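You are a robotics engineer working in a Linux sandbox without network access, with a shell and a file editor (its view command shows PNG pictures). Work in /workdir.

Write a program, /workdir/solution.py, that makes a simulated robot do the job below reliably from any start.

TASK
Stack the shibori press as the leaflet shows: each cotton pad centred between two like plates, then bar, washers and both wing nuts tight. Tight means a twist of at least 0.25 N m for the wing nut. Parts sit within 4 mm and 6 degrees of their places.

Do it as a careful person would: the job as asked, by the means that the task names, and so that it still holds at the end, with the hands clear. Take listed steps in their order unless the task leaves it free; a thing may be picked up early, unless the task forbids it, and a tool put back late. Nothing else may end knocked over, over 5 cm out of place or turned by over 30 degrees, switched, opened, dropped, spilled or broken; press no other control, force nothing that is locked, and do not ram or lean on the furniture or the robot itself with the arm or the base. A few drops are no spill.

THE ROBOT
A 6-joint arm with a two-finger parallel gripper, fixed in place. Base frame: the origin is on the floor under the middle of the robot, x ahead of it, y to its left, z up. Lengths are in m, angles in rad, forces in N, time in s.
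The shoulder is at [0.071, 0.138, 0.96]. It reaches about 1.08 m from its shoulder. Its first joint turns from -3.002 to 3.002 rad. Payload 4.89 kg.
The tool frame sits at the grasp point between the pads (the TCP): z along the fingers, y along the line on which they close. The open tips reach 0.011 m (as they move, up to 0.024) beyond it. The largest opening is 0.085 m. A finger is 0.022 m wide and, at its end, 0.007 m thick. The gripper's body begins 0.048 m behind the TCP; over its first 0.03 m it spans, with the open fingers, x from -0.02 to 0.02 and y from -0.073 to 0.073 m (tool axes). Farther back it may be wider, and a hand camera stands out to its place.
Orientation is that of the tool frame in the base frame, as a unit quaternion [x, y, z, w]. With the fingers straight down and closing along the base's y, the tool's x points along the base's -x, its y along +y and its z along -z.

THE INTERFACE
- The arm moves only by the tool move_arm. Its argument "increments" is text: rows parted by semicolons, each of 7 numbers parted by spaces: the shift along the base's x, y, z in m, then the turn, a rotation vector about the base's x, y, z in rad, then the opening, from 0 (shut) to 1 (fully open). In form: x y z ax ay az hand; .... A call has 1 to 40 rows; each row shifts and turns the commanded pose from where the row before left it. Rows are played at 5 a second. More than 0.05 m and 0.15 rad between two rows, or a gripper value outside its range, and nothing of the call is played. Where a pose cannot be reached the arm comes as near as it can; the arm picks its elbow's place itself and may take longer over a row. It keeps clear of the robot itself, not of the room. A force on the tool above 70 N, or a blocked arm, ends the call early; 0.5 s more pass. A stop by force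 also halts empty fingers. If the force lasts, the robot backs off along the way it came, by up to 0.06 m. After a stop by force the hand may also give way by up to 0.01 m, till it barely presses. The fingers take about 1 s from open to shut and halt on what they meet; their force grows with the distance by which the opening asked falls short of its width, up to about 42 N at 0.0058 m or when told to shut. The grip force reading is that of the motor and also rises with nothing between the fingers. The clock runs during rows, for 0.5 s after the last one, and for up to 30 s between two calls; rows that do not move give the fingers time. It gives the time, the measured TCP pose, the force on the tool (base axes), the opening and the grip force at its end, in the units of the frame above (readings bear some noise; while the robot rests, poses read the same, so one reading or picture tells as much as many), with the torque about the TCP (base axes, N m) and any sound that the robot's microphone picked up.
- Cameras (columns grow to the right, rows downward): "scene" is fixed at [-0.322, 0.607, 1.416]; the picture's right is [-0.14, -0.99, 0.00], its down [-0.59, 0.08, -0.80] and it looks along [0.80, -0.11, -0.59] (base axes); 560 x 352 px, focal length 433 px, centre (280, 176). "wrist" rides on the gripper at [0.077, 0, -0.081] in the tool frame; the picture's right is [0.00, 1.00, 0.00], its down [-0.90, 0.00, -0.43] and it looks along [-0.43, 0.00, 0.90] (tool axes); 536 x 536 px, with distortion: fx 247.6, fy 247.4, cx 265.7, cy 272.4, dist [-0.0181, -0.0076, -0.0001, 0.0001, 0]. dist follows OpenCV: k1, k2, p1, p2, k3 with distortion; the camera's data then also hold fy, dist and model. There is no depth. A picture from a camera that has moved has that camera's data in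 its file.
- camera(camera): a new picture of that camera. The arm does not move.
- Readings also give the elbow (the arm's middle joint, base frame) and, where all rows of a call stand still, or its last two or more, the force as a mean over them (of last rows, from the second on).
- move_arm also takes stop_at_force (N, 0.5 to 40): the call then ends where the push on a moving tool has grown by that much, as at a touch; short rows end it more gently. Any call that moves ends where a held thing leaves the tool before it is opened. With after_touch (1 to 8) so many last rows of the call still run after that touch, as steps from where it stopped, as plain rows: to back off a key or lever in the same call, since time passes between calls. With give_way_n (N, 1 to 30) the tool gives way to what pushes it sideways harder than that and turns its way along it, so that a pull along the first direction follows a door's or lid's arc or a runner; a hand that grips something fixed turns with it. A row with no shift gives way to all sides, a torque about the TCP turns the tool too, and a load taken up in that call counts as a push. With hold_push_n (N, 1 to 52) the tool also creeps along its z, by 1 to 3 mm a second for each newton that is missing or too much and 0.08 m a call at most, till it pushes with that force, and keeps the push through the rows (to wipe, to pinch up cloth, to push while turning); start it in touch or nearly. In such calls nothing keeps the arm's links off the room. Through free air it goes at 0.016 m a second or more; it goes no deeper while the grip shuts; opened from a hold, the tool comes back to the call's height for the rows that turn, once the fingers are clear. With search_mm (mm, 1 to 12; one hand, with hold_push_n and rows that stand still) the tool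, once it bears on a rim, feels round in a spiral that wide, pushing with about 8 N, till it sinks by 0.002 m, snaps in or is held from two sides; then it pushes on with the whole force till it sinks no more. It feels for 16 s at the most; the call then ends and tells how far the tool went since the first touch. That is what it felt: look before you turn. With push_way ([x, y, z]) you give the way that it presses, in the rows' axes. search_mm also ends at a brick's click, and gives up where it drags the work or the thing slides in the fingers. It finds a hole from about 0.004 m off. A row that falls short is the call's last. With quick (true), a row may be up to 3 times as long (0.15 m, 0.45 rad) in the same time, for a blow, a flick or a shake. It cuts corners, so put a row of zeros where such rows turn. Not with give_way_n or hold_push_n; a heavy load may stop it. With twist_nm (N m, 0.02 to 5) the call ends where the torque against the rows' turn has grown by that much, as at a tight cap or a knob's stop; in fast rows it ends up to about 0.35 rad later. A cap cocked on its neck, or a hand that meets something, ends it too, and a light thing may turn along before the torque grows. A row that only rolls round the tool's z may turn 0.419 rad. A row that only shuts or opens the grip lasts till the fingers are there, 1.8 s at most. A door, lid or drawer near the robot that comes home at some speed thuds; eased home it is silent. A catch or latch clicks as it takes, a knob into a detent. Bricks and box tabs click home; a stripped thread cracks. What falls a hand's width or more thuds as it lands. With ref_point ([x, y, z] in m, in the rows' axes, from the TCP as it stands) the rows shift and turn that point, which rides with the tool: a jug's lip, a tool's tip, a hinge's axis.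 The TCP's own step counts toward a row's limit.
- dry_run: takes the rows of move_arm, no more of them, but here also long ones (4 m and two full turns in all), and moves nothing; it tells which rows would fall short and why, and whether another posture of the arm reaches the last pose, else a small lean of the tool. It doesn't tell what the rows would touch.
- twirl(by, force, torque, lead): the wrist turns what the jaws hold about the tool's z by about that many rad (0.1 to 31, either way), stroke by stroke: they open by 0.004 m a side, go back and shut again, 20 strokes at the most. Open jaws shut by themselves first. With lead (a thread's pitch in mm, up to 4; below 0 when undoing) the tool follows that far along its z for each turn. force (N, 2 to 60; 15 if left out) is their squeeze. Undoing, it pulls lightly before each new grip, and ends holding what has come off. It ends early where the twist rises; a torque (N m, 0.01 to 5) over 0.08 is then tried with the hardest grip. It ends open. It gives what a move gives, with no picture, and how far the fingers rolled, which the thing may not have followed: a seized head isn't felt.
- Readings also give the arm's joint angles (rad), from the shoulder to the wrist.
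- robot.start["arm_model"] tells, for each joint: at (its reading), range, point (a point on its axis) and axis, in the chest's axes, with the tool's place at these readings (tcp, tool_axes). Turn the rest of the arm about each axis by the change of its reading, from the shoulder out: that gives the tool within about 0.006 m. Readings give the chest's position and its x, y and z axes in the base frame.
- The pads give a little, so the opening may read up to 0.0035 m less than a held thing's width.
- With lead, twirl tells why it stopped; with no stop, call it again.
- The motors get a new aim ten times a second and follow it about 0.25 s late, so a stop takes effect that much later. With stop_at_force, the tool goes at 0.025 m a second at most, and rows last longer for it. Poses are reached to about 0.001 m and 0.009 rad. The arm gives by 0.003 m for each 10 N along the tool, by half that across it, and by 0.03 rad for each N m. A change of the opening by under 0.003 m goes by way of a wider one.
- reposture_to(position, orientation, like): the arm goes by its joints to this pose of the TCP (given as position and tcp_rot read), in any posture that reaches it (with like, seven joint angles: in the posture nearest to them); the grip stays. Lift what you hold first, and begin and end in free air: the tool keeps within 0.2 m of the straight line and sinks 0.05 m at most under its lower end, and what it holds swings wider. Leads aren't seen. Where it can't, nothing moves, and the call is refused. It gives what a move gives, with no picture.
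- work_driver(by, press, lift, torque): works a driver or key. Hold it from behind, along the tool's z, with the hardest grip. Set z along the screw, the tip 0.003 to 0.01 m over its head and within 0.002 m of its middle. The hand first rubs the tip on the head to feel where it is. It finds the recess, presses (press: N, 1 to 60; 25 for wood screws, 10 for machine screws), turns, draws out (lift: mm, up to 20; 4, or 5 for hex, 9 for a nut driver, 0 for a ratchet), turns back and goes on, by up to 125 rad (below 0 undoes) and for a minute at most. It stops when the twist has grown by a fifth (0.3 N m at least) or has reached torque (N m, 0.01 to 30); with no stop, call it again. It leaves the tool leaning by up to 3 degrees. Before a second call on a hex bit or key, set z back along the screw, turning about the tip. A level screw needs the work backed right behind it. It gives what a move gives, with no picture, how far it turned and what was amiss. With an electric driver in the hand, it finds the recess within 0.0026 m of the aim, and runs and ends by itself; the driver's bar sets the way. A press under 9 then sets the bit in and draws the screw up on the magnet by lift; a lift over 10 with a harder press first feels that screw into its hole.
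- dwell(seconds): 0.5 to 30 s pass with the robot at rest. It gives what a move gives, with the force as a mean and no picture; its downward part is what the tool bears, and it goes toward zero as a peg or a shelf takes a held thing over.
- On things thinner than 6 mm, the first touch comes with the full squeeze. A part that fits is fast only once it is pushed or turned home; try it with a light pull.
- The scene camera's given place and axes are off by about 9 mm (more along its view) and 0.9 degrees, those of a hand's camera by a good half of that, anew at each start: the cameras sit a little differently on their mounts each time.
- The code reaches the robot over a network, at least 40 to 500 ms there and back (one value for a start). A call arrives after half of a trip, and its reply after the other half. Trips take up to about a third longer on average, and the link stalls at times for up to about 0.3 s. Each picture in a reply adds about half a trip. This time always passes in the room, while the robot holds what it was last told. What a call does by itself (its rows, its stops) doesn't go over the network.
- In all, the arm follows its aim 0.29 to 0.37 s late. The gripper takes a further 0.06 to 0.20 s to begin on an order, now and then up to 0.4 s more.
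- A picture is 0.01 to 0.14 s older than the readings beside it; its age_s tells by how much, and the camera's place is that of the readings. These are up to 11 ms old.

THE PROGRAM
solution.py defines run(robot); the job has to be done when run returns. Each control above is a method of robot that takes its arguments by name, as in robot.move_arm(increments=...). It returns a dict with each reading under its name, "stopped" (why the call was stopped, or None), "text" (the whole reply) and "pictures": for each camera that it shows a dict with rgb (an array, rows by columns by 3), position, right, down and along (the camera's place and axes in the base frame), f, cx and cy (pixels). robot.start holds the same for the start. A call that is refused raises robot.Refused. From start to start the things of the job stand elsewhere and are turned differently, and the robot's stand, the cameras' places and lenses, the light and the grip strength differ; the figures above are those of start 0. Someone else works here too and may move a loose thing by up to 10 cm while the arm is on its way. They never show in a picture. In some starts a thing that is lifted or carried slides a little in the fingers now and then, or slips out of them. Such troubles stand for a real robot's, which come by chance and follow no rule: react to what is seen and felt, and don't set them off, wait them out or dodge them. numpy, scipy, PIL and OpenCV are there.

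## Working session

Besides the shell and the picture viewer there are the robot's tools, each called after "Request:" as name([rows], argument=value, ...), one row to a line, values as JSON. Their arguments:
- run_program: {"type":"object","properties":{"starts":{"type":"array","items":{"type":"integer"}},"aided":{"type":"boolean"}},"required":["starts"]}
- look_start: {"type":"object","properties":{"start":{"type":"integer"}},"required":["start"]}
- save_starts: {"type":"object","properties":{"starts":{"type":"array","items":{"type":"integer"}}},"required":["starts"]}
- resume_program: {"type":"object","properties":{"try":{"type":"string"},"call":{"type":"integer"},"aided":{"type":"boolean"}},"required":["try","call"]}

Start 0 reads:
clock: 0.0
position: [0.5519, 0.0967, 1.04]
tcp_rot: [0.0, 1.0, 0.0, 0.0]
contact_force: [0.6, 0.5, -0.4]
moment: [-0.02, 0.01, 0.01]
finger_gap: 0.0853
grip_force: 0.1
joint angles: [-0.077, 0.01, 0.0, 1.826, 1.836, 1.571, -0.077]
elbow: [0.0615, 0.0073, 1.3837]
chest position: [0.0, -0.0001, 0.96]
chest axes: [[1.0, 0.0, 0.0], [0.0, 1.0, 0.0], [0.0, 0.0, 1.0]]
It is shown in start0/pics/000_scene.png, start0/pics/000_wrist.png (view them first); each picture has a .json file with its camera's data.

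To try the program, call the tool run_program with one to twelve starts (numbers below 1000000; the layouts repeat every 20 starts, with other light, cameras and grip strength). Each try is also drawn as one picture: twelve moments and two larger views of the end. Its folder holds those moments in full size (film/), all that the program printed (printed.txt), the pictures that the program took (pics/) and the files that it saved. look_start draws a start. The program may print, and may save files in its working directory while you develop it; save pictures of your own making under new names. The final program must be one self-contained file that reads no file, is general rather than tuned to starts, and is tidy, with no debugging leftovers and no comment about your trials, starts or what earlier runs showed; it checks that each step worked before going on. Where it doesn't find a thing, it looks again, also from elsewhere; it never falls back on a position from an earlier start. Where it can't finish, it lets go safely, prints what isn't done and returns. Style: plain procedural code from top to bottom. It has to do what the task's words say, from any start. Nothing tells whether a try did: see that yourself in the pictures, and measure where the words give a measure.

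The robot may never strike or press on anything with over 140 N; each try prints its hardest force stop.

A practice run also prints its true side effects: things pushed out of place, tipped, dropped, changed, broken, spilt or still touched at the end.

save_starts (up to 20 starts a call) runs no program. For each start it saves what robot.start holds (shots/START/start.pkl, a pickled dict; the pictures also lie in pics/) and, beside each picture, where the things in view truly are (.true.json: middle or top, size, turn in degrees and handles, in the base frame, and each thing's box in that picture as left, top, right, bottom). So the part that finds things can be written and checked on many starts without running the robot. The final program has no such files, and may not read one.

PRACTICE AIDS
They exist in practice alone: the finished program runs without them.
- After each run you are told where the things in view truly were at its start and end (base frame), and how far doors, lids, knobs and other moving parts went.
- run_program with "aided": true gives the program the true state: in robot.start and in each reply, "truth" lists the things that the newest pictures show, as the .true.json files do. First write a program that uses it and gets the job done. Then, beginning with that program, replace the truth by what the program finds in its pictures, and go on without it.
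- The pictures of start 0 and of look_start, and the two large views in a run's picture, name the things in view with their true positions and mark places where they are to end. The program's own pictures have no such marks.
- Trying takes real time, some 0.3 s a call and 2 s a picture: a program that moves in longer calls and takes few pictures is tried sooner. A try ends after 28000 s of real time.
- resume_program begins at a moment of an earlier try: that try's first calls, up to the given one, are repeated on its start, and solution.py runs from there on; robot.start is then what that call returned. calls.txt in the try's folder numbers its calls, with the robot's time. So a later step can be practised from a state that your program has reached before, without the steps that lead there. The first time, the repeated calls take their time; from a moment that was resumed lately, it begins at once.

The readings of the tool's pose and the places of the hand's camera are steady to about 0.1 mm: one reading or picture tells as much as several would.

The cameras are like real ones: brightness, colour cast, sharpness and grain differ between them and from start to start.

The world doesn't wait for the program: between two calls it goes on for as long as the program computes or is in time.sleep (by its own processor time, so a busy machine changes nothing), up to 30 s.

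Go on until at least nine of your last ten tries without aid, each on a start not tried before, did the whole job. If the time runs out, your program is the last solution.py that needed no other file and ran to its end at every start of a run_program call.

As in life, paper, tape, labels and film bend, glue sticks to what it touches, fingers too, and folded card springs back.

```bash
cd /workdir; ls -laR . | head -50; cat start0/pics/*.json; nproc; free -g; python3 -c "import cv2, scipy, numpy; print(cv2.__version__, scipy.__version__, numpy.__version__)"; python3 --version
```

```text
.:
total 16
drwxr-xr-x  4 agent agent 4096 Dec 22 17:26 .
drwxr-xr-x 22 root  root  4096 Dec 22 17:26 ..
drwxr-xr-x  2 agent agent 4096 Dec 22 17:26 pics
drwxr-xr-x  3 agent agent 4096 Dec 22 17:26 start0

./pics:
total 8
drwxr-xr-x 2 agent agent 4096 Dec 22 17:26 .
drwxr-xr-x 4 agent agent 4096 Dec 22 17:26 ..

./start0:
total 12
drwxr-xr-x 3 agent agent 4096 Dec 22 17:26 .
drwxr-xr-x 4 agent agent 4096 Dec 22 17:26 ..
drwxr-xr-x 2 agent agent 4096 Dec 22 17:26 pics

./start0/pics:
total 708
drwxr-xr-x 2 agent agent   4096 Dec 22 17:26 .
drwxr-xr-x 3 agent agent   4096 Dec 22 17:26 ..
-rw-r--r-- 1 agent agent    195 Jan  1  1970 000_scene.json
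-rw-r--r-- 1 agent agent 315652 Jan  1  1970 000_scene.png
-rw-r--r-- 1 agent agent    276 Jan  1  1970 000_wrist.json
-rw-r--r-- 1 agent agent 386021 Jan  1  1970 000_wrist.png
{"position": [-0.322, 0.607, 1.416], "right": [-0.1376, -0.9905, 0.0], "down": [-0.589, 0.0818, -0.804], "along": [0.7964, -0.1106, -0.5946], "f": 433.4, "cx": 280.0, "cy": 176.0, "age_s": 0.094}{"position": [0.4752, 0.0963, 1.1219], "right": [0.0001, 1.0, -0.0006], "down": [0.9027, 0.0001, 0.4303], "along": [0.4303, -0.0006, -0.9027], "f": 247.6, "cx": 265.7, "cy": 272.4, "fy": 247.4, "dist": [-0.0181, -0.0076, -0.0001, 0.0001, 0], "model": "radial", "age_s": 0.079}2
               total        used        free      shared  buff/cache   available
Mem:               3           0           3           0           0           3
Swap:              0           0           0
4.12.0 1.16.1 2.3.5
Python 3.13.15
```

View /workdir/start0/pics/000_scene.png

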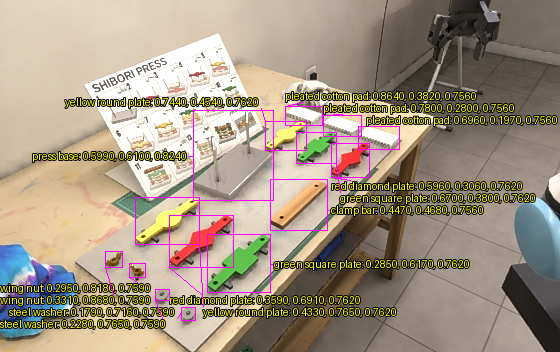

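View /workdir/start0/pics/000_wrist.png

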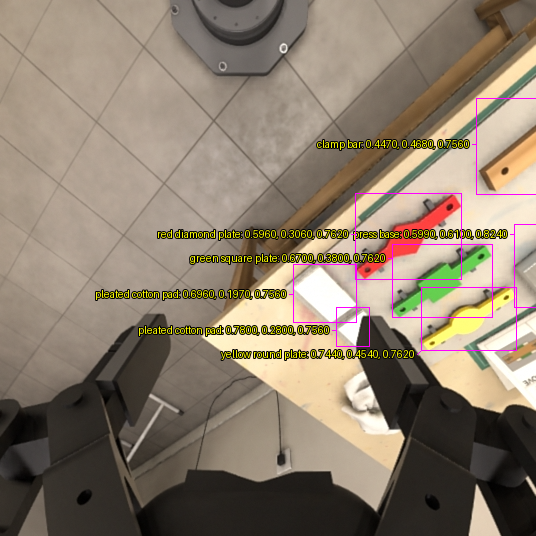

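Request:
save_starts(starts=[0,1,2,3,4,5,6,7,8,9,10,11,12,13,14,15,16,17,18,19])

```text
shots/0: start.pkl, pics/000_scene.true.json, pics/000_wrist.true.json
shots/1: start.pkl, pics/000_scene.true.json, pics/000_wrist.true.json
shots/2: start.pkl, pics/000_scene.true.json, pics/000_wrist.true.json
shots/3: start.pkl, pics/000_scene.true.json, pics/000_wrist.true.json
shots/4: start.pkl, pics/000_scene.true.json, pics/000_wrist.true.json
shots/5: start.pkl, pics/000_scene.true.json, pics/000_wrist.true.json
shots/6: start.pkl, pics/000_scene.true.json, pics/000_wrist.true.json
shots/7: start.pkl, pics/000_scene.true.json, pics/000_wrist.true.json
shots/8: start.pkl, pics/000_scene.true.json, pics/000_wrist.true.json
shots/9: start.pkl, pics/000_scene.true.json, pics/000_wrist.true.json
shots/10: start.pkl, pics/000_scene.true.json, pics/000_wrist.true.json
shots/11: start.pkl, pics/000_scene.true.json, pics/000_wrist.true.json
shots/12: start.pkl, pics/000_scene.true.json, pics/000_wrist.true.json
shots/13: start.pkl, pics/000_scene.true.json, pics/000_wrist.true.json
shots/14: start.pkl, pics/000_scene.true.json, pics/000_wrist.true.json
shots/15: start.pkl, pics/000_scene.true.json, pics/000_wrist.true.json
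shots/16: start.pkl, pics/000_scene.true.json, pics/000_wrist.true.json
shots/17: start.pkl, pics/000_scene.true.json, pics/000_wrist.true.json
shots/18: start.pkl, pics/000_scene.true.json, pics/000_wrist.true.json
shots/19: start.pkl, pics/000_scene.true.json, pics/000_wrist.true.json
```

Request:
look_start(start=1)

```text
clock: 0.0
position: [0.5826, 0.0961, 1.0865]
tcp_rot: [0.0, 1.0, 0.0, 0.0]
contact_force: [0.8, -0.2, 0.0]
moment: [-0.03, -0.01, 0.02]
finger_gap: 0.0853
grip_force: 0.0
joint angles: [-0.073, 0.061, 0.0, 1.653, 1.714, 1.571, -0.073]
elbow: [0.0885, 0.0057, 1.3856]
chest position: [0.0002, 0.0002, 0.96]
chest axes: [[1.0, 0.0, 0.0], [0.0, 1.0, 0.0], [0.0, 0.0, 1.0]]
pictures: runs/002_start1/pics/000_scene.png, runs/002_start1/pics/000_wrist.png
```

```bash
cd /workdir; ls shots/0 shots/0/pics runs/002_start1 runs/002_start1/pics; cat shots/0/pics/000_scene.true.json; echo; python3 -c "
import pickle
s=pickle.load(open('shots/0/start.pkl','rb'))
for k,v in s.items():
    if k=='pictures':
        for c,p in v.items(): print(c,{a:(b if a!='rgb' else b.shape) for a,b in p.items()})
    else: print(k,repr(v))
"
```

```text
runs/002_start1:
pics

runs/002_start1/pics:
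000_scene.json
000_scene.png
000_wrist.json
000_wrist.png

shots/0:
pics
start.pkl

shots/0/pics:
000_scene.json
000_scene.png
000_scene.true.json
000_wrist.json
000_wrist.png
000_wrist.true.json
{"time_s": 0.0, "things": [{"name": "press base", "centre": [0.599, 0.61, 0.824], "size": [0.2, 0.11, 0.15], "yaw": 142.0, "tilt": 0, "foot_top_z": [0.749, 0.899], "box": [193, 110, 273, 200]}, {"name": "red diamond plate", "centre": [0.359, 0.691, 0.762], "size": [0.166, 0.058, 0.008], "yaw": -45.0, "tilt": 0, "foot_top_z": [0.758, 0.766], "box": [169, 215, 233, 267]}, {"name": "pleated cotton pad", "centre": [0.696, 0.197, 0.756], "size": [0.1, 0.056, 0.014], "yaw": -135.0, "tilt": 0, "foot_top_z": [0.749, 0.763], "box": [358, 126, 399, 149]}, {"name": "red diamond plate", "centre": [0.596, 0.306, 0.762], "size": [0.166, 0.058, 0.008], "yaw": -45.0, "tilt": 0, "foot_top_z": [0.758, 0.766], "box": [331, 143, 369, 177]}, {"name": "yellow round plate", "centre": [0.433, 0.765, 0.762], "size": [0.166, 0.056, 0.008], "yaw": -45.0, "tilt": 0, "foot_top_z": [0.758, 0.766], "box": [135, 197, 199, 244]}, {"name": "pleated cotton pad", "centre": [0.78, 0.28, 0.756], "size": [0.1, 0.056, 0.014], "yaw": -135.0, "tilt": 0, "foot_top_z": [0.749, 0.763], "box": [323, 115, 361, 136]}, {"name": "yellow round plate", "centre": [0.744, 0.454, 0.762], "size": [0.166, 0.056, 0.008], "yaw": -45.0, "tilt": 0, "foot_top_z": [0.758, 0.766], "box": [265, 121, 306, 150]}, {"name": "green square plate", "centre": [0.285, 0.617, 0.762], "size": [0.166, 0.052, 0.008], "yaw": -45.0, "tilt": 0, "foot_top_z": [0.758, 0.766], "box": [207, 234, 270, 292]}, {"name": "pleated cotton pad", "centre": [0.864, 0.382, 0.756], "size": [0.1, 0.056, 0.014], "yaw": -136.0, "tilt": 0, "foot_top_z": [0.749, 0.763], "box": [285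, 106, 322, 125]}, {"name": "green square plate", "centre": [0.67, 0.38, 0.762], "size": [0.166, 0.052, 0.008], "yaw": -45.0, "tilt": 0, "foot_top_z": [0.758, 0.766], "box": [296, 132, 336, 163]}, {"name": "clamp bar", "centre": [0.447, 0.468, 0.756], "size": [0.18, 0.036, 0.014], "yaw": -45.0, "tilt": 0, "foot_top_z": [0.749, 0.763], "box": [270, 179, 327, 230]}, {"name": "steel washer", "centre": [0.179, 0.716, 0.759], "size": [0.024, 0.024, 0.003], "yaw": 135.0, "tilt": 0, "foot_top_z": [0.758, 0.761], "box": [181, 307, 195, 320]}, {"name": "steel washer", "centre": [0.228, 0.765, 0.759], "size": [0.024, 0.024, 0.003], "yaw": 135.0, "tilt": 0, "foot_top_z": [0.758, 0.761], "box": [155, 289, 169, 300]}, {"name": "wing nut", "centre": [0.295, 0.818, 0.759], "size": [0.039, 0.016, 0.02], "yaw": -129.0, "tilt": 0, "foot_top_z": [0.749, 0.769], "box": [129, 263, 145, 277]}, {"name": "wing nut", "centre": [0.331, 0.868, 0.759], "size": [0.039, 0.016, 0.02], "yaw": 135.0, "tilt": 0, "foot_top_z": [0.749, 0.769], "box": [105, 251, 122, 267]}]}
stopped None
text 'clock: 0.0\nposition: [0.5519, 0.0967, 1.04]\ntcp_rot: [0.0, 1.0, 0.0, 0.0]\ncontact_force: [0.6, 0.5, -0.4]\nmoment: [-0.02, 0.01, 0.01]\nfinger_gap: 0.0853\ngrip_force: 0.1\njoint angles: [-0.077, 0.01, 0.0, 1.826, 1.836, 1.571, -0.077]\nelbow: [0.0615, 0.0073, 1.3837]\nchest position: [0.0, -0.0001, 0.96]\nchest axes: [[1.0, 0.0, 0.0], [0.0, 1.0, 0.0], [0.0, 0.0, 1.0]]'
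clock 0.0
position [0.5519, 0.0967, 1.04]
tcp_rot [0.0, 1.0, 0.0, 0.0]
contact_force [0.6, 0.5, -0.4]
moment [-0.02, 0.01, 0.01]
finger_gap 0.0853
grip_force 0.1
joint angles [-0.077, 0.01, 0.0, 1.826, 1.836, 1.571, -0.077]
elbow [0.0615, 0.0073, 1.3837]
chest position [0.0, -0.0001, 0.96]
chest axes [[1.0, 0.0, 0.0], [0.0, 1.0, 0.0], [0.0, 0.0, 1.0]]
scene {'position': array([-0.322,  0.607,  1.416]), 'right': array([-0.1376, -0.9905,  0.    ]), 'down': array([-0.589 ,  0.0818, -0.804 ]), 'along': array([ 0.7964, -0.1106, -0.5946]), 'f': 433.4, 'cx': 280.0, 'cy': 176.0, 'age_s': 0.094, 'rgb': (352, 560, 3)}
wrist {'position': array([0.4752, 0.0963, 1.1219]), 'right': array([ 1.e-04,  1.e+00, -6.e-04]), 'down': array([9.027e-01, 1.000e-04, 4.303e-01]), 'along': array([ 4.303e-01, -6.000e-04, -9.027e-01]), 'f': 247.6, 'cx': 265.7, 'cy': 272.4, 'fy': 247.4, 'dist': array([-0.0181, -0.0076, -0.0001,  0.0001,  0.    ]), 'model': 'radial', 'age_s': 0.079, 'rgb': (536, 536, 3)}
arm_model {'at': [-0.07645, 0.01117, 0.0, 1.82527, 1.83696, 1.57132, -0.07662], 'range': [[-2.96706, 2.96706], [-1.65806, 1.95477], [0.0, 0.0], [0.03491, 2.86234], [-1.15192, 4.76475], [-2.96706, 2.96706], [-3.05433, 3.05433]], 'point': [[0.06, 0.0, 0.0], [0.0705, 0.1376, 0.0], [0.0705, 0.1376, 0.0], [0.0653, 0.0066, 0.425], [0.4424, -0.0223, 0.3221], [0.4521, 0.1044, 0.3221], [0.5519, 0.0967, 0.2221]], 'axis': [[0.0, 0.0, 1.0], [0.0764, 0.9971, 0.0], [0.0, 0.0, 0.0], [0.0764, 0.9971, 0.0], [-0.0764, -0.9971, 0.0], [-0.9971, 0.0764, -0.0004], [0.0004, -0.0005, -1.0]], 'slides': [False, False, False, False, False, False, False], 'tcp': [0.5519, 0.0966, 0.0801], 'tool_axes': [[-1.0, -0.0001, -0.0004], [-0.0001, 1.0, -0.0005], [0.0004, -0.0005, -1.0]]}
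```

View /workdir/runs/002_start1/pics/000_scene.png

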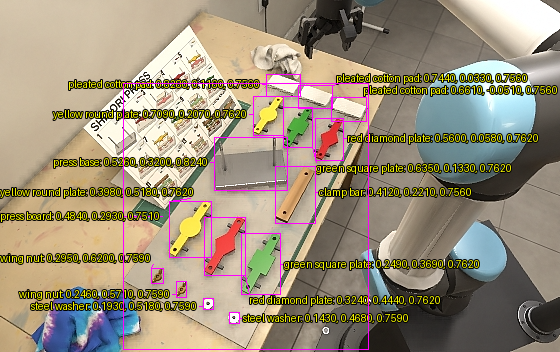

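```bash
cd /workdir; mkdir -p dev; cat > dev/mont.py <<'E'
import pickle, numpy as np, cv2, json
S=[pickle.load(open(f'shots/{i}/start.pkl','rb')) for i in range(20)]
for k in range(2):
    ims=[]
    for i in range(k*10,k*10+10):
        im=S[i]['pictures']['scene']['rgb'][...,::-1].copy()
        cv2.putText(im,str(i),(5,25),0,0.8,(0,0,255),2); ims.append(im)
    ims+= [np.zeros_like(im)]*2
    cv2.imwrite(f'dev/m{k}.png',np.vstack([np.hstack(ims[r*3:r*3+3]) for r in range(4)]))
for i in range(20):
    t=json.load(open(f'shots/{i}/pics/000_scene.true.json'))['things']
    s=S[i]
    print(i,s['position'],s['tcp_rot'],s['chest position'],s['pictures']['scene']['position'],s['pictures']['scene']['f'],s['arm_model']['point'][1])
    for th in sorted(t,key=lambda a:a['name']): print('    ',th['name'],th['centre'],th['size'],th['yaw'])
E
python3 dev/mont.py > dev/all.txt; head -90 dev/all.txt; grep -E '^[0-9]|press b' dev/all.txt
```

```text
0 [0.5519, 0.0967, 1.04] [0.0, 1.0, 0.0, 0.0] [0.0, -0.0001, 0.96] [-0.322  0.607  1.416] 433.4 [0.0705, 0.1376, 0.0]
     clamp bar [0.447, 0.468, 0.756] [0.18, 0.036, 0.014] -45.0
     green square plate [0.285, 0.617, 0.762] [0.166, 0.052, 0.008] -45.0
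     green square plate [0.67, 0.38, 0.762] [0.166, 0.052, 0.008] -45.0
     pleated cotton pad [0.696, 0.197, 0.756] [0.1, 0.056, 0.014] -135.0
     pleated cotton pad [0.78, 0.28, 0.756] [0.1, 0.056, 0.014] -135.0
     pleated cotton pad [0.864, 0.382, 0.756] [0.1, 0.056, 0.014] -136.0
     press base [0.599, 0.61, 0.824] [0.2, 0.11, 0.15] 142.0
     red diamond plate [0.359, 0.691, 0.762] [0.166, 0.058, 0.008] -45.0
     red diamond plate [0.596, 0.306, 0.762] [0.166, 0.058, 0.008] -45.0
     steel washer [0.179, 0.716, 0.759] [0.024, 0.024, 0.003] 135.0
     steel washer [0.228, 0.765, 0.759] [0.024, 0.024, 0.003] 135.0
     wing nut [0.295, 0.818, 0.759] [0.039, 0.016, 0.02] -129.0
     wing nut [0.331, 0.868, 0.759] [0.039, 0.016, 0.02] 135.0
     yellow round plate [0.433, 0.765, 0.762] [0.166, 0.056, 0.008] -45.0
     yellow round plate [0.744, 0.454, 0.762] [0.166, 0.056, 0.008] -45.0
1 [0.5826, 0.0961, 1.0865] [0.0, 1.0, 0.0, 0.0] [0.0002, 0.0002, 0.96] [-0.0897  0.4424  1.6815] 387.4 [0.0701, 0.1376, 0.0]
     clamp bar [0.412, 0.221, 0.756] [0.18, 0.036, 0.014] -45.0
     green square plate [0.249, 0.369, 0.762] [0.166, 0.052, 0.008] -45.0
     green square plate [0.635, 0.133, 0.762] [0.166, 0.052, 0.008] -45.0
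     pleated cotton pad [0.661, -0.051, 0.756] [0.1, 0.056, 0.014] -135.0
     pleated cotton pad [0.744, 0.033, 0.756] [0.1, 0.056, 0.014] -135.0
     pleated cotton pad [0.828, 0.116, 0.756] [0.1, 0.056, 0.014] -135.0
     press base [0.526, 0.32, 0.824] [0.2, 0.11, 0.15] -102.0
     press board [0.484, 0.293, 0.751] [0.82, 0.345, 0.023] -45.0
     red diamond plate [0.324, 0.444, 0.762] [0.166, 0.058, 0.008] -45.0
     red diamond plate [0.56, 0.058, 0.762] [0.166, 0.058, 0.008] -45.0
     steel washer [0.143, 0.468, 0.759] [0.024, 0.024, 0.003] 135.0
     steel washer [0.193, 0.518, 0.759] [0.024, 0.024, 0.003] 135.0
     wing nut [0.246, 0.571, 0.759] [0.039, 0.016, 0.02] 135.0
     wing nut [0.295, 0.62, 0.759] [0.039, 0.016, 0.02] 135.0
     yellow round plate [0.398, 0.518, 0.762] [0.166, 0.056, 0.008] -45.0
     yellow round plate [0.709, 0.207, 0.762] [0.166, 0.056, 0.008] -45.0
2 [0.4948, 0.0903, 1.097] [0.0, 1.0, 0.0, 0.0] [0.0, 0.0001, 0.9602] [-0.3076  0.5453  1.4466] 437.7 [0.074, 0.1373, 0.0]
     clamp bar [0.427, 0.424, 0.756] [0.18, 0.036, 0.014] 163.0
     green square plate [0.285, 0.546, 0.762] [0.166, 0.052, 0.008] -45.0
     green square plate [0.67, 0.309, 0.762] [0.166, 0.052, 0.008] -45.0
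     pleated cotton pad [0.696, 0.126, 0.756] [0.1, 0.056, 0.014] -135.0
     pleated cotton pad [0.78, 0.21, 0.756] [0.1, 0.056, 0.014] -135.0
     pleated cotton pad [0.863, 0.293, 0.756] [0.1, 0.056, 0.014] -135.0
     press base [0.573, 0.525, 0.824] [0.2, 0.11, 0.15] -11.0
     red diamond plate [0.359, 0.62, 0.762] [0.166, 0.058, 0.008] -45.0
     red diamond plate [0.596, 0.235, 0.762] [0.166, 0.058, 0.008] -45.0
     steel washer [0.179, 0.645, 0.759] [0.024, 0.024, 0.003] 135.0
     steel washer [0.228, 0.695, 0.759] [0.024, 0.024, 0.003] 135.0
     wing nut [0.281, 0.748, 0.759] [0.039, 0.016, 0.02] 135.0
     wing nut [0.331, 0.797, 0.759] [0.039, 0.016, 0.02] 135.0
     yellow round plate [0.433, 0.695, 0.762] [0.166, 0.056, 0.008] -45.0
     yellow round plate [0.744, 0.384, 0.762] [0.166, 0.056, 0.008] -45.0
3 [0.1238, 0.5167, 1.0603] [0.0, 1.0, 0.0, 0.0] [0.0001, -0.0, 0.9601] [-0.0795  0.6804  1.6608] 392.3 [-0.068, 0.0516, 0.0]
     clamp bar [0.447, 0.468, 0.756] [0.18, 0.036, 0.014] -45.0
     green square plate [0.285, 0.617, 0.762] [0.166, 0.052, 0.008] -45.0
     green square plate [0.67, 0.38, 0.762] [0.166, 0.052, 0.008] -45.0
     pleated cotton pad [0.696, 0.197, 0.756] [0.1, 0.056, 0.014] -135.0
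     pleated cotton pad [0.78, 0.28, 0.756] [0.1, 0.056, 0.014] -135.0
     pleated cotton pad [0.863, 0.364, 0.756] [0.1, 0.056, 0.014] -135.0
     press base [0.55, 0.571, 0.824] [0.2, 0.11, 0.15] -45.0
     red diamond plate [0.359, 0.691, 0.762] [0.166, 0.058, 0.008] -45.0
     red diamond plate [0.596, 0.306, 0.762] [0.166, 0.058, 0.008] -45.0
     steel washer [0.179, 0.716, 0.759] [0.024, 0.024, 0.003] 135.0
     steel washer [0.228, 0.765, 0.759] [0.024, 0.024, 0.003] 135.0
     wing nut [0.301, 0.812, 0.759] [0.039, 0.016, 0.02] -42.0
     wing nut [0.322, 0.851, 0.759] [0.039, 0.016, 0.02] 72.0
     yellow round plate [0.433, 0.765, 0.762] [0.166, 0.056, 0.008] -45.0
     yellow round plate [0.744, 0.454, 0.762] [0.166, 0.056, 0.008] -45.0
4 [0.2383, 0.4186, 1.0168] [-0.001, 1.0, 0.0, 0.0] [-0.0001, 0.0001, 0.9601] [ 0.6119 -0.2684  1.6653] 438.1 [-0.0454, 0.0891, 0.0]
     clamp bar [0.353, 0.254, 0.756] [0.18, 0.036, 0.014] 168.0
     green square plate [0.214, 0.405, 0.762] [0.166, 0.052, 0.008] -45.0
     green square plate [0.599, 0.168, 0.762] [0.166, 0.052, 0.008] -45.0
     pleated cotton pad [0.625, -0.015, 0.756] [0.1, 0.056, 0.014] -135.0
     pleated cotton pad [0.709, 0.068, 0.756] [0.1, 0.056, 0.014] -135.0
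     pleated cotton pad [0.792, 0.152, 0.756] [0.1, 0.056, 0.014] -135.0
     press base [0.479, 0.359, 0.824] [0.2, 0.11, 0.15] -45.0
     press board [0.449, 0.329, 0.751] [0.82, 0.345, 0.023] -45.0
     red diamond plate [0.288, 0.479, 0.762] [0.166, 0.058, 0.008] -45.0
     red diamond plate [0.525, 0.094, 0.762] [0.166, 0.058, 0.008] -45.0
     steel washer [0.108, 0.504, 0.759] [0.024, 0.024, 0.003] 135.0
     steel washer [0.157, 0.553, 0.759] [0.024, 0.024, 0.003] 135.0
     wing nut [0.21, 0.606, 0.759] [0.039, 0.016, 0.02] 135.0
     wing nut [0.26, 0.656, 0.759] [0.039, 0.016, 0.02] 135.0
     yellow round plate [0.362, 0.553, 0.762] [0.166, 0.056, 0.008] -45.0
     yellow round plate [0.674, 0.242, 0.762] [0.166, 0.056, 0.008] -45.0
5 [0.1303, 0.5224, 1.0078] [0.0, 1.0, 0.0, 0.0] [0.0001, -0.0001, 0.9599] [ 0.434  -0.2808  1.5566] 433.1 [-0.0676, 0.0526, 0.0]
     clamp bar [0.356, 0.438, 0.756] [0.18, 0.036, 0.014] 87.0
     green square plate [0.214, 0.546, 0.762] [0.166, 0.052, 0.008] -45.0
     green square plate [0.599, 0.309, 0.762] [0.166, 0.052, 0.008] -45.0
     pleated cotton pad [0.625, 0.126, 0.756] [0.1, 0.056, 0.014] -135.0
     pleated cotton pad [0.709, 0.21, 0.756] [0.1, 0.056, 0.014] -135.0
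     pleated cotton pad [0.792, 0.293, 0.756] [0.1, 0.056, 0.014] -135.0
     press base [0.502, 0.539, 0.824] [0.2, 0.11, 0.15] -60.0
0 [0.5519, 0.0967, 1.04] [0.0, 1.0, 0.0, 0.0] [0.0, -0.0001, 0.96] [-0.322  0.607  1.416] 433.4 [0.0705, 0.1376, 0.0]
     press base [0.599, 0.61, 0.824] [0.2, 0.11, 0.15] 142.0
1 [0.5826, 0.0961, 1.0865] [0.0, 1.0, 0.0, 0.0] [0.0002, 0.0002, 0.96] [-0.0897  0.4424  1.6815] 387.4 [0.0701, 0.1376, 0.0]
     press base [0.526, 0.32, 0.824] [0.2, 0.11, 0.15] -102.0
     press board [0.484, 0.293, 0.751] [0.82, 0.345, 0.023] -45.0
2 [0.4948, 0.0903, 1.097] [0.0, 1.0, 0.0, 0.0] [0.0, 0.0001, 0.9602] [-0.3076  0.5453  1.4466] 437.7 [0.074, 0.1373, 0.0]
     press base [0.573, 0.525, 0.824] [0.2, 0.11, 0.15] -11.0
3 [0.1238, 0.5167, 1.0603] [0.0, 1.0, 0.0, 0.0] [0.0001, -0.0, 0.9601] [-0.0795  0.6804  1.6608] 392.3 [-0.068, 0.0516, 0.0]
     press base [0.55, 0.571, 0.824] [0.2, 0.11, 0.15] -45.0
4 [0.2383, 0.4186, 1.0168] [-0.001, 1.0, 0.0, 0.0] [-0.0001, 0.0001, 0.9601] [ 0.6119 -0.2684  1.6653] 438.1 [-0.0454, 0.0891, 0.0]
     press base [0.479, 0.359, 0.824] [0.2, 0.11, 0.15] -45.0
     press board [0.449, 0.329, 0.751] [0.82, 0.345, 0.023] -45.0
5 [0.1303, 0.5224, 1.0078] [0.0, 1.0, 0.0, 0.0] [0.0001, -0.0001, 0.9599] [ 0.434  -0.2808  1.5566] 433.1 [-0.0676, 0.0526, 0.0]
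     press base [0.502, 0.539, 0.824] [0.2, 0.11, 0.15] -60.0
     press board [0.449, 0.47, 0.751] [0.82, 0.345, 0.023] -45.0
6 [0.1983, 0.4055, 1.0739] [0.0, 1.0, 0.0, 0.0] [0.0, 0.0001, 0.9601] [ 0.5622 -0.1602  1.6739] 420.3 [-0.0501, 0.0832, 0.0]
     press base [0.444, 0.465, 0.824] [0.2, 0.11, 0.15] -45.0
     press board [0.414, 0.435, 0.751] [0.82, 0.345, 0.023] -45.0
7 [0.4732, 0.3368, 1.0449] [0.0, 1.0, 0.0, 0.0] [-0.0001, -0.0, 0.9598] [-0.4006  0.3867  1.9414] 483.6 [0.0025, 0.1255, 0.0]
     press base [0.457, 0.478, 0.824] [0.2, 0.11, 0.15] -49.0
     press board [0.414, 0.435, 0.751] [0.82, 0.345, 0.023] -45.0
8 [0.3385, 0.53, 1.045] [0.0, 1.0, 0.0, 0.0] [-0.0001, 0.0001, 0.9602] [ 0.746  -0.3059  1.5339] 432.8 [-0.0447, 0.0899, 0.0]
     press base [0.557, 0.42, 0.824] [0.2, 0.11, 0.15] 132.0
     press board [0.555, 0.435, 0.751] [0.82, 0.345, 0.023] -45.0
9 [0.4319, 0.4196, 1.0744] [0.0, 1.0, 0.0, 0.0] [-0.0001, 0.0002, 0.9602] [-0.2492  0.3976  1.4968] 449.2 [-0.0184, 0.1136, 0.0]
     press base [0.544, 0.445, 0.824] [0.2, 0.11, 0.15] 128.0
     press board [0.555, 0.435, 0.751] [0.82, 0.345, 0.023] -45.0
10 [0.6179, 0.0103, 1.0753] [0.0, 1.0, 0.0, 0.0] [0.0002, -0.0, 0.9598] [-0.0447  0.6369  1.6789] 355.2 [0.0907, 0.1345, 0.0]
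     press base [0.577, 0.591, 0.824] [0.2, 0.11, 0.15] 151.0
11 [0.5446, 0.0803, 1.0124] [0.0, 1.0, 0.0, 0.0] [-0.0001, -0.0, 0.96] [-0.316   0.4678  1.502 ] 447.5 [0.0754, 0.1371, 0.0]
     press base [0.518, 0.572, 0.824] [0.2, 0.11, 0.15] -133.0
12 [0.2364, 0.4646, 1.0568] [0.0, 1.0, 0.0, 0.0] [0.0002, -0.0, 0.9601] [ 0.7657 -0.4424  1.4309] 418.3 [-0.051, 0.082, 0.0]
     press base [0.579, 0.412, 0.824] [0.2, 0.11, 0.15] 137.0
13 [0.6355, 0.0548, 1.0326] [0.0, 1.0, 0.0, 0.0] [-0.0001, 0.0001, 0.9599] [-0.3777  0.5557  1.4033] 438.9 [0.0791, 0.1367, 0.0]
     press base [0.48, 0.571, 0.824] [0.2, 0.11, 0.15] -45.0
14 [0.3342, 0.4267, 1.0529] [-0.001, 1.0, 0.0, 0.0] [-0.0001, -0.0001, 0.96] [ 0.5885 -0.3828  1.5818] 434.2 [-0.0323, 0.1026, 0.0]
     press base [0.522, 0.362, 0.824] [0.2, 0.11, 0.15] 47.0
     press board [0.449, 0.329, 0.751] [0.82, 0.345, 0.023] -45.0
15 [0.2208, 0.3756, 1.0958] [0.0, 1.0, 0.0, 0.0] [-0.0, 0.0001, 0.9599] [ 0.6874 -0.1809  1.6413] 433.3 [-0.042, 0.0929, 0.0]
     press base [0.655, 0.506, 0.824] [0.2, 0.11, 0.15] 133.0
16 [0.5001, 0.235, 1.0571] [0.0, 1.0, 0.0, 0.0] [-0.0, 0.0, 0.9601] [-0.2624  0.488   1.6791] 393.3 [0.0301, 0.1347, 0.0]
     press base [0.367, 0.464, 0.824] [0.2, 0.11, 0.15] -45.0
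     press board [0.337, 0.435, 0.751] [0.82, 0.345, 0.023] -45.0
17 [0.2058, 0.4139, 1.0643] [0.0, 1.0, 0.0, 0.0] [0.0001, 0.0, 0.9597] [ 0.5166 -0.3351  1.4868] 440.8 [-0.05, 0.0834, 0.0]
     press base [0.506, 0.491, 0.824] [0.2, 0.11, 0.15] 63.0
     press board [0.449, 0.47, 0.751] [0.82, 0.345, 0.023] -45.0
18 [0.1332, 0.5046, 1.0677] [0.0, 1.0, 0.0, 0.0] [-0.0, 0.0, 0.9598] [ 0.558  -0.3643  1.5001] 436.3 [-0.0665, 0.055, 0.0]
     press base [0.514, 0.465, 0.824] [0.2, 0.11, 0.15] -45.0
19 [0.3793, 0.36, 1.0347] [0.0, 1.0, 0.0, 0.0] [-0.0003, -0.0, 0.9601] [-0.2198  0.6645  1.5104] 399.5 [-0.0137, 0.1167, 0.0]
     press base [0.544, 0.496, 0.824] [0.2, 0.11, 0.15] -44.0
     press board [0.514, 0.466, 0.751] [0.82, 0.345, 0.023] -44.0
```

View /workdir/dev/m0.png

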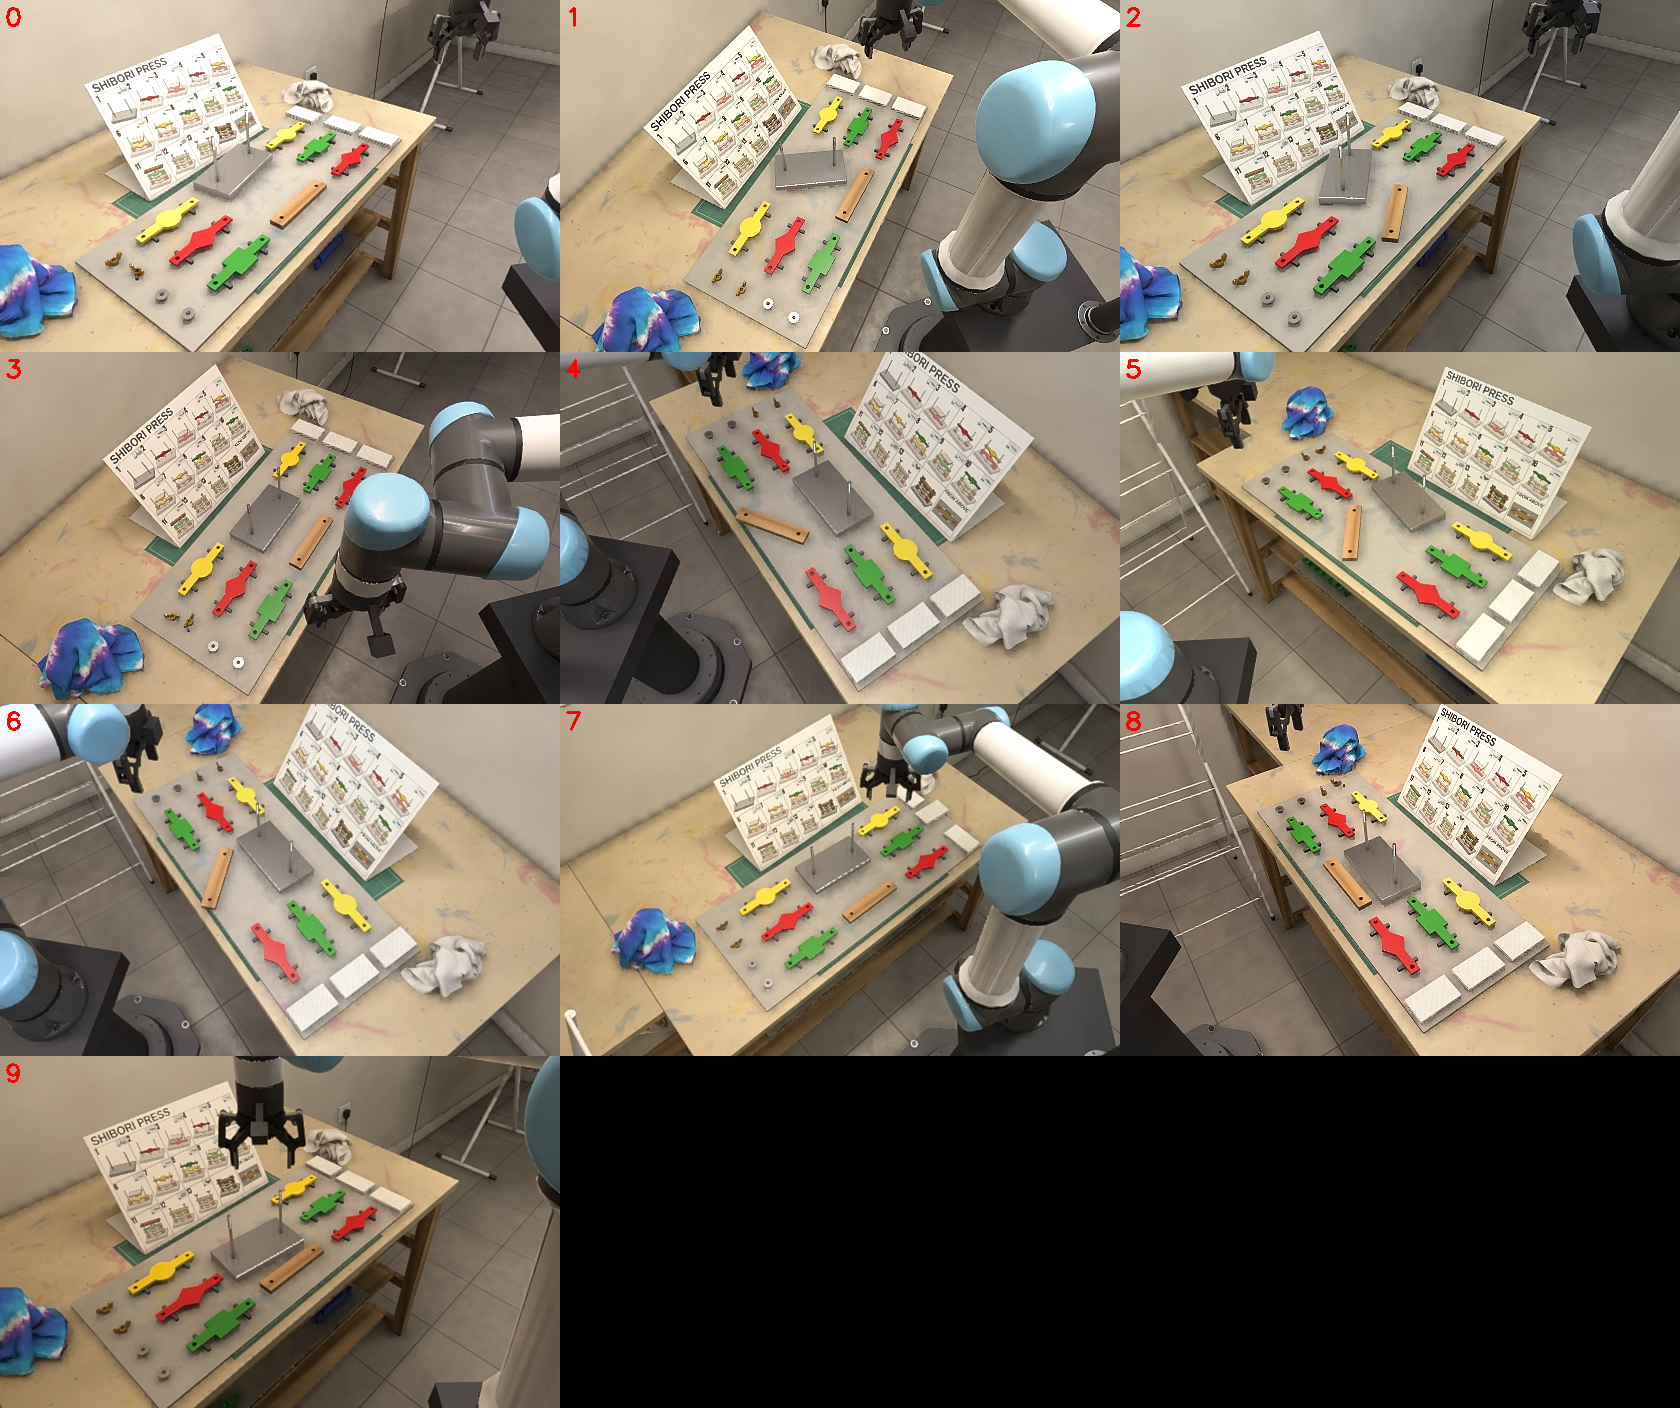

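View /workdir/dev/m1.png

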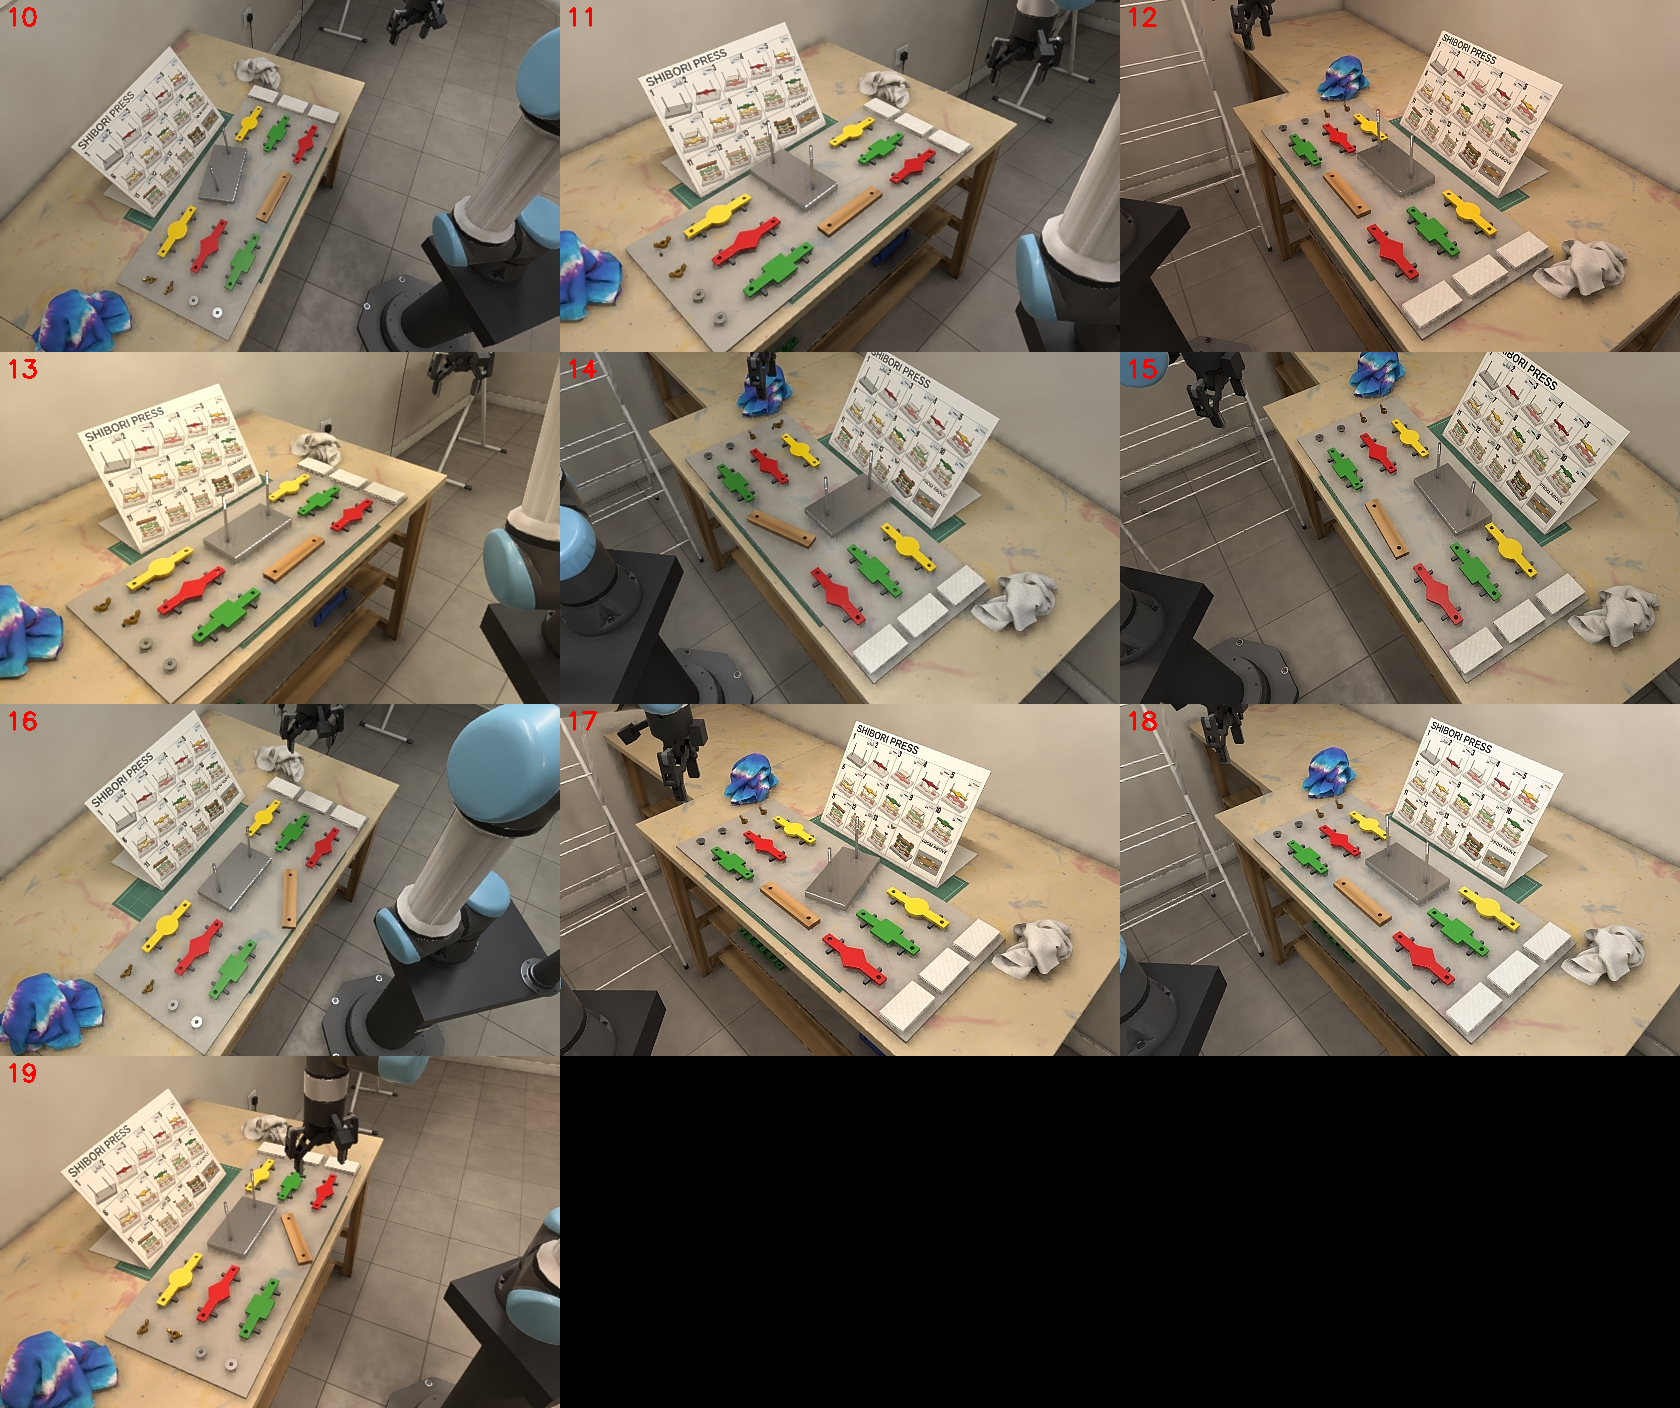

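```bash
cd /workdir; cat > dev/lib0.py <<'E'
import numpy as np, cv2, pickle
from scipy.spatial.transform import Rotation as Rot
DOWN=np.array([[-1.,0,0],[0,1,0],[0,0,-1]])
def rz(a): return Rot.from_rotvec([0,0,a]).as_matrix()
def pose(yaw,pitch=0.0):
    return rz(yaw)@Rot.from_rotvec([0,-pitch,0]).as_matrix()@DOWN
class St: pass
S=St()
def init(robot):
    S.r=robot; S.last=robot.start
    S.p=np.array(robot.start['position'],float); S.R=Rot.from_quat(robot.start['tcp_rot']).as_matrix(); S.g=1.0
def go(p=None,R=None,g=None,step=0.04,astep=0.14,hold=0,**kw):
    p=S.p if p is None else np.array(p,float); R=S.R if R is None else R; g=S.g if g is None else g
    d=p-S.p; w=Rot.from_matrix(R@S.R.T).as_rotvec()
    n=max(1,int(np.ceil(max(np.linalg.norm(d)/step,np.linalg.norm(w)/astep))))
    rows=[list(d/n)+list(w/n)+[g] for _ in range(n)]+[[0]*6+[g]]*hold
    for i in range(0,len(rows),40):
        r=S.r.move_arm(increments='; '.join(' '.join('%.6f'%v for v in row) for row in rows[i:i+40]),**kw)
    S.p,S.R,S.g=p,R,g; S.last=r
    print('go',np.round(p,4),'->',r['position'],r['stopped'],r['contact_force'],r['finger_gap'],r['joint angles'],list(r['pictures'].keys()) if 'pictures' in r else None)
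    return r
E
cat dev/lib0.py > solution.py; cat >> solution.py <<'E'
def run(robot):
    init(robot)
    T={}
    for t in robot.start['truth']: T.setdefault(t['name'],[]).append(t)
    b=np.array(T['press base'][0]['centre'])
    u=np.array([1,1,0])/2**.5; v=np.array([1,-1,0])/2**.5
    y=np.pi/4
    r=go([S.p[0],S.p[1],1.1]); print(r['text'])
    go(b*[1,1,0]+[0,0,1.08]-0.1*u,pose(y))
    r=robot.camera(camera='wrist'); print(r['text'])
    go(b*[1,1,0]+[0,0,1.02]+0.0*u,pose(y,0.5))
    for s in (-0.1,0,0.1):
        go(b*[1,1,0]+[0,0,1.00]+0.1*u+s*v,pose(y,0.6))
        robot.camera(camera='wrist')
    go(b*[1,1,0]+[0,0,1.08]-0.1*u,pose(y))
    for n in ['steel washer','wing nut','red diamond plate','green square plate','yellow round plate','clamp bar','pleated cotton pad']:
        c=np.array(T[n][0]['centre'])
        go([c[0],c[1],1.0],pose(y))
        go([c[0],c[1],0.80],pose(y))
        go([c[0],c[1],1.0],pose(y))
    go([b[0],b[1],1.0],pose(y))
    go([b[0],b[1],0.93],pose(y))
E
```

```text
(no output)
```

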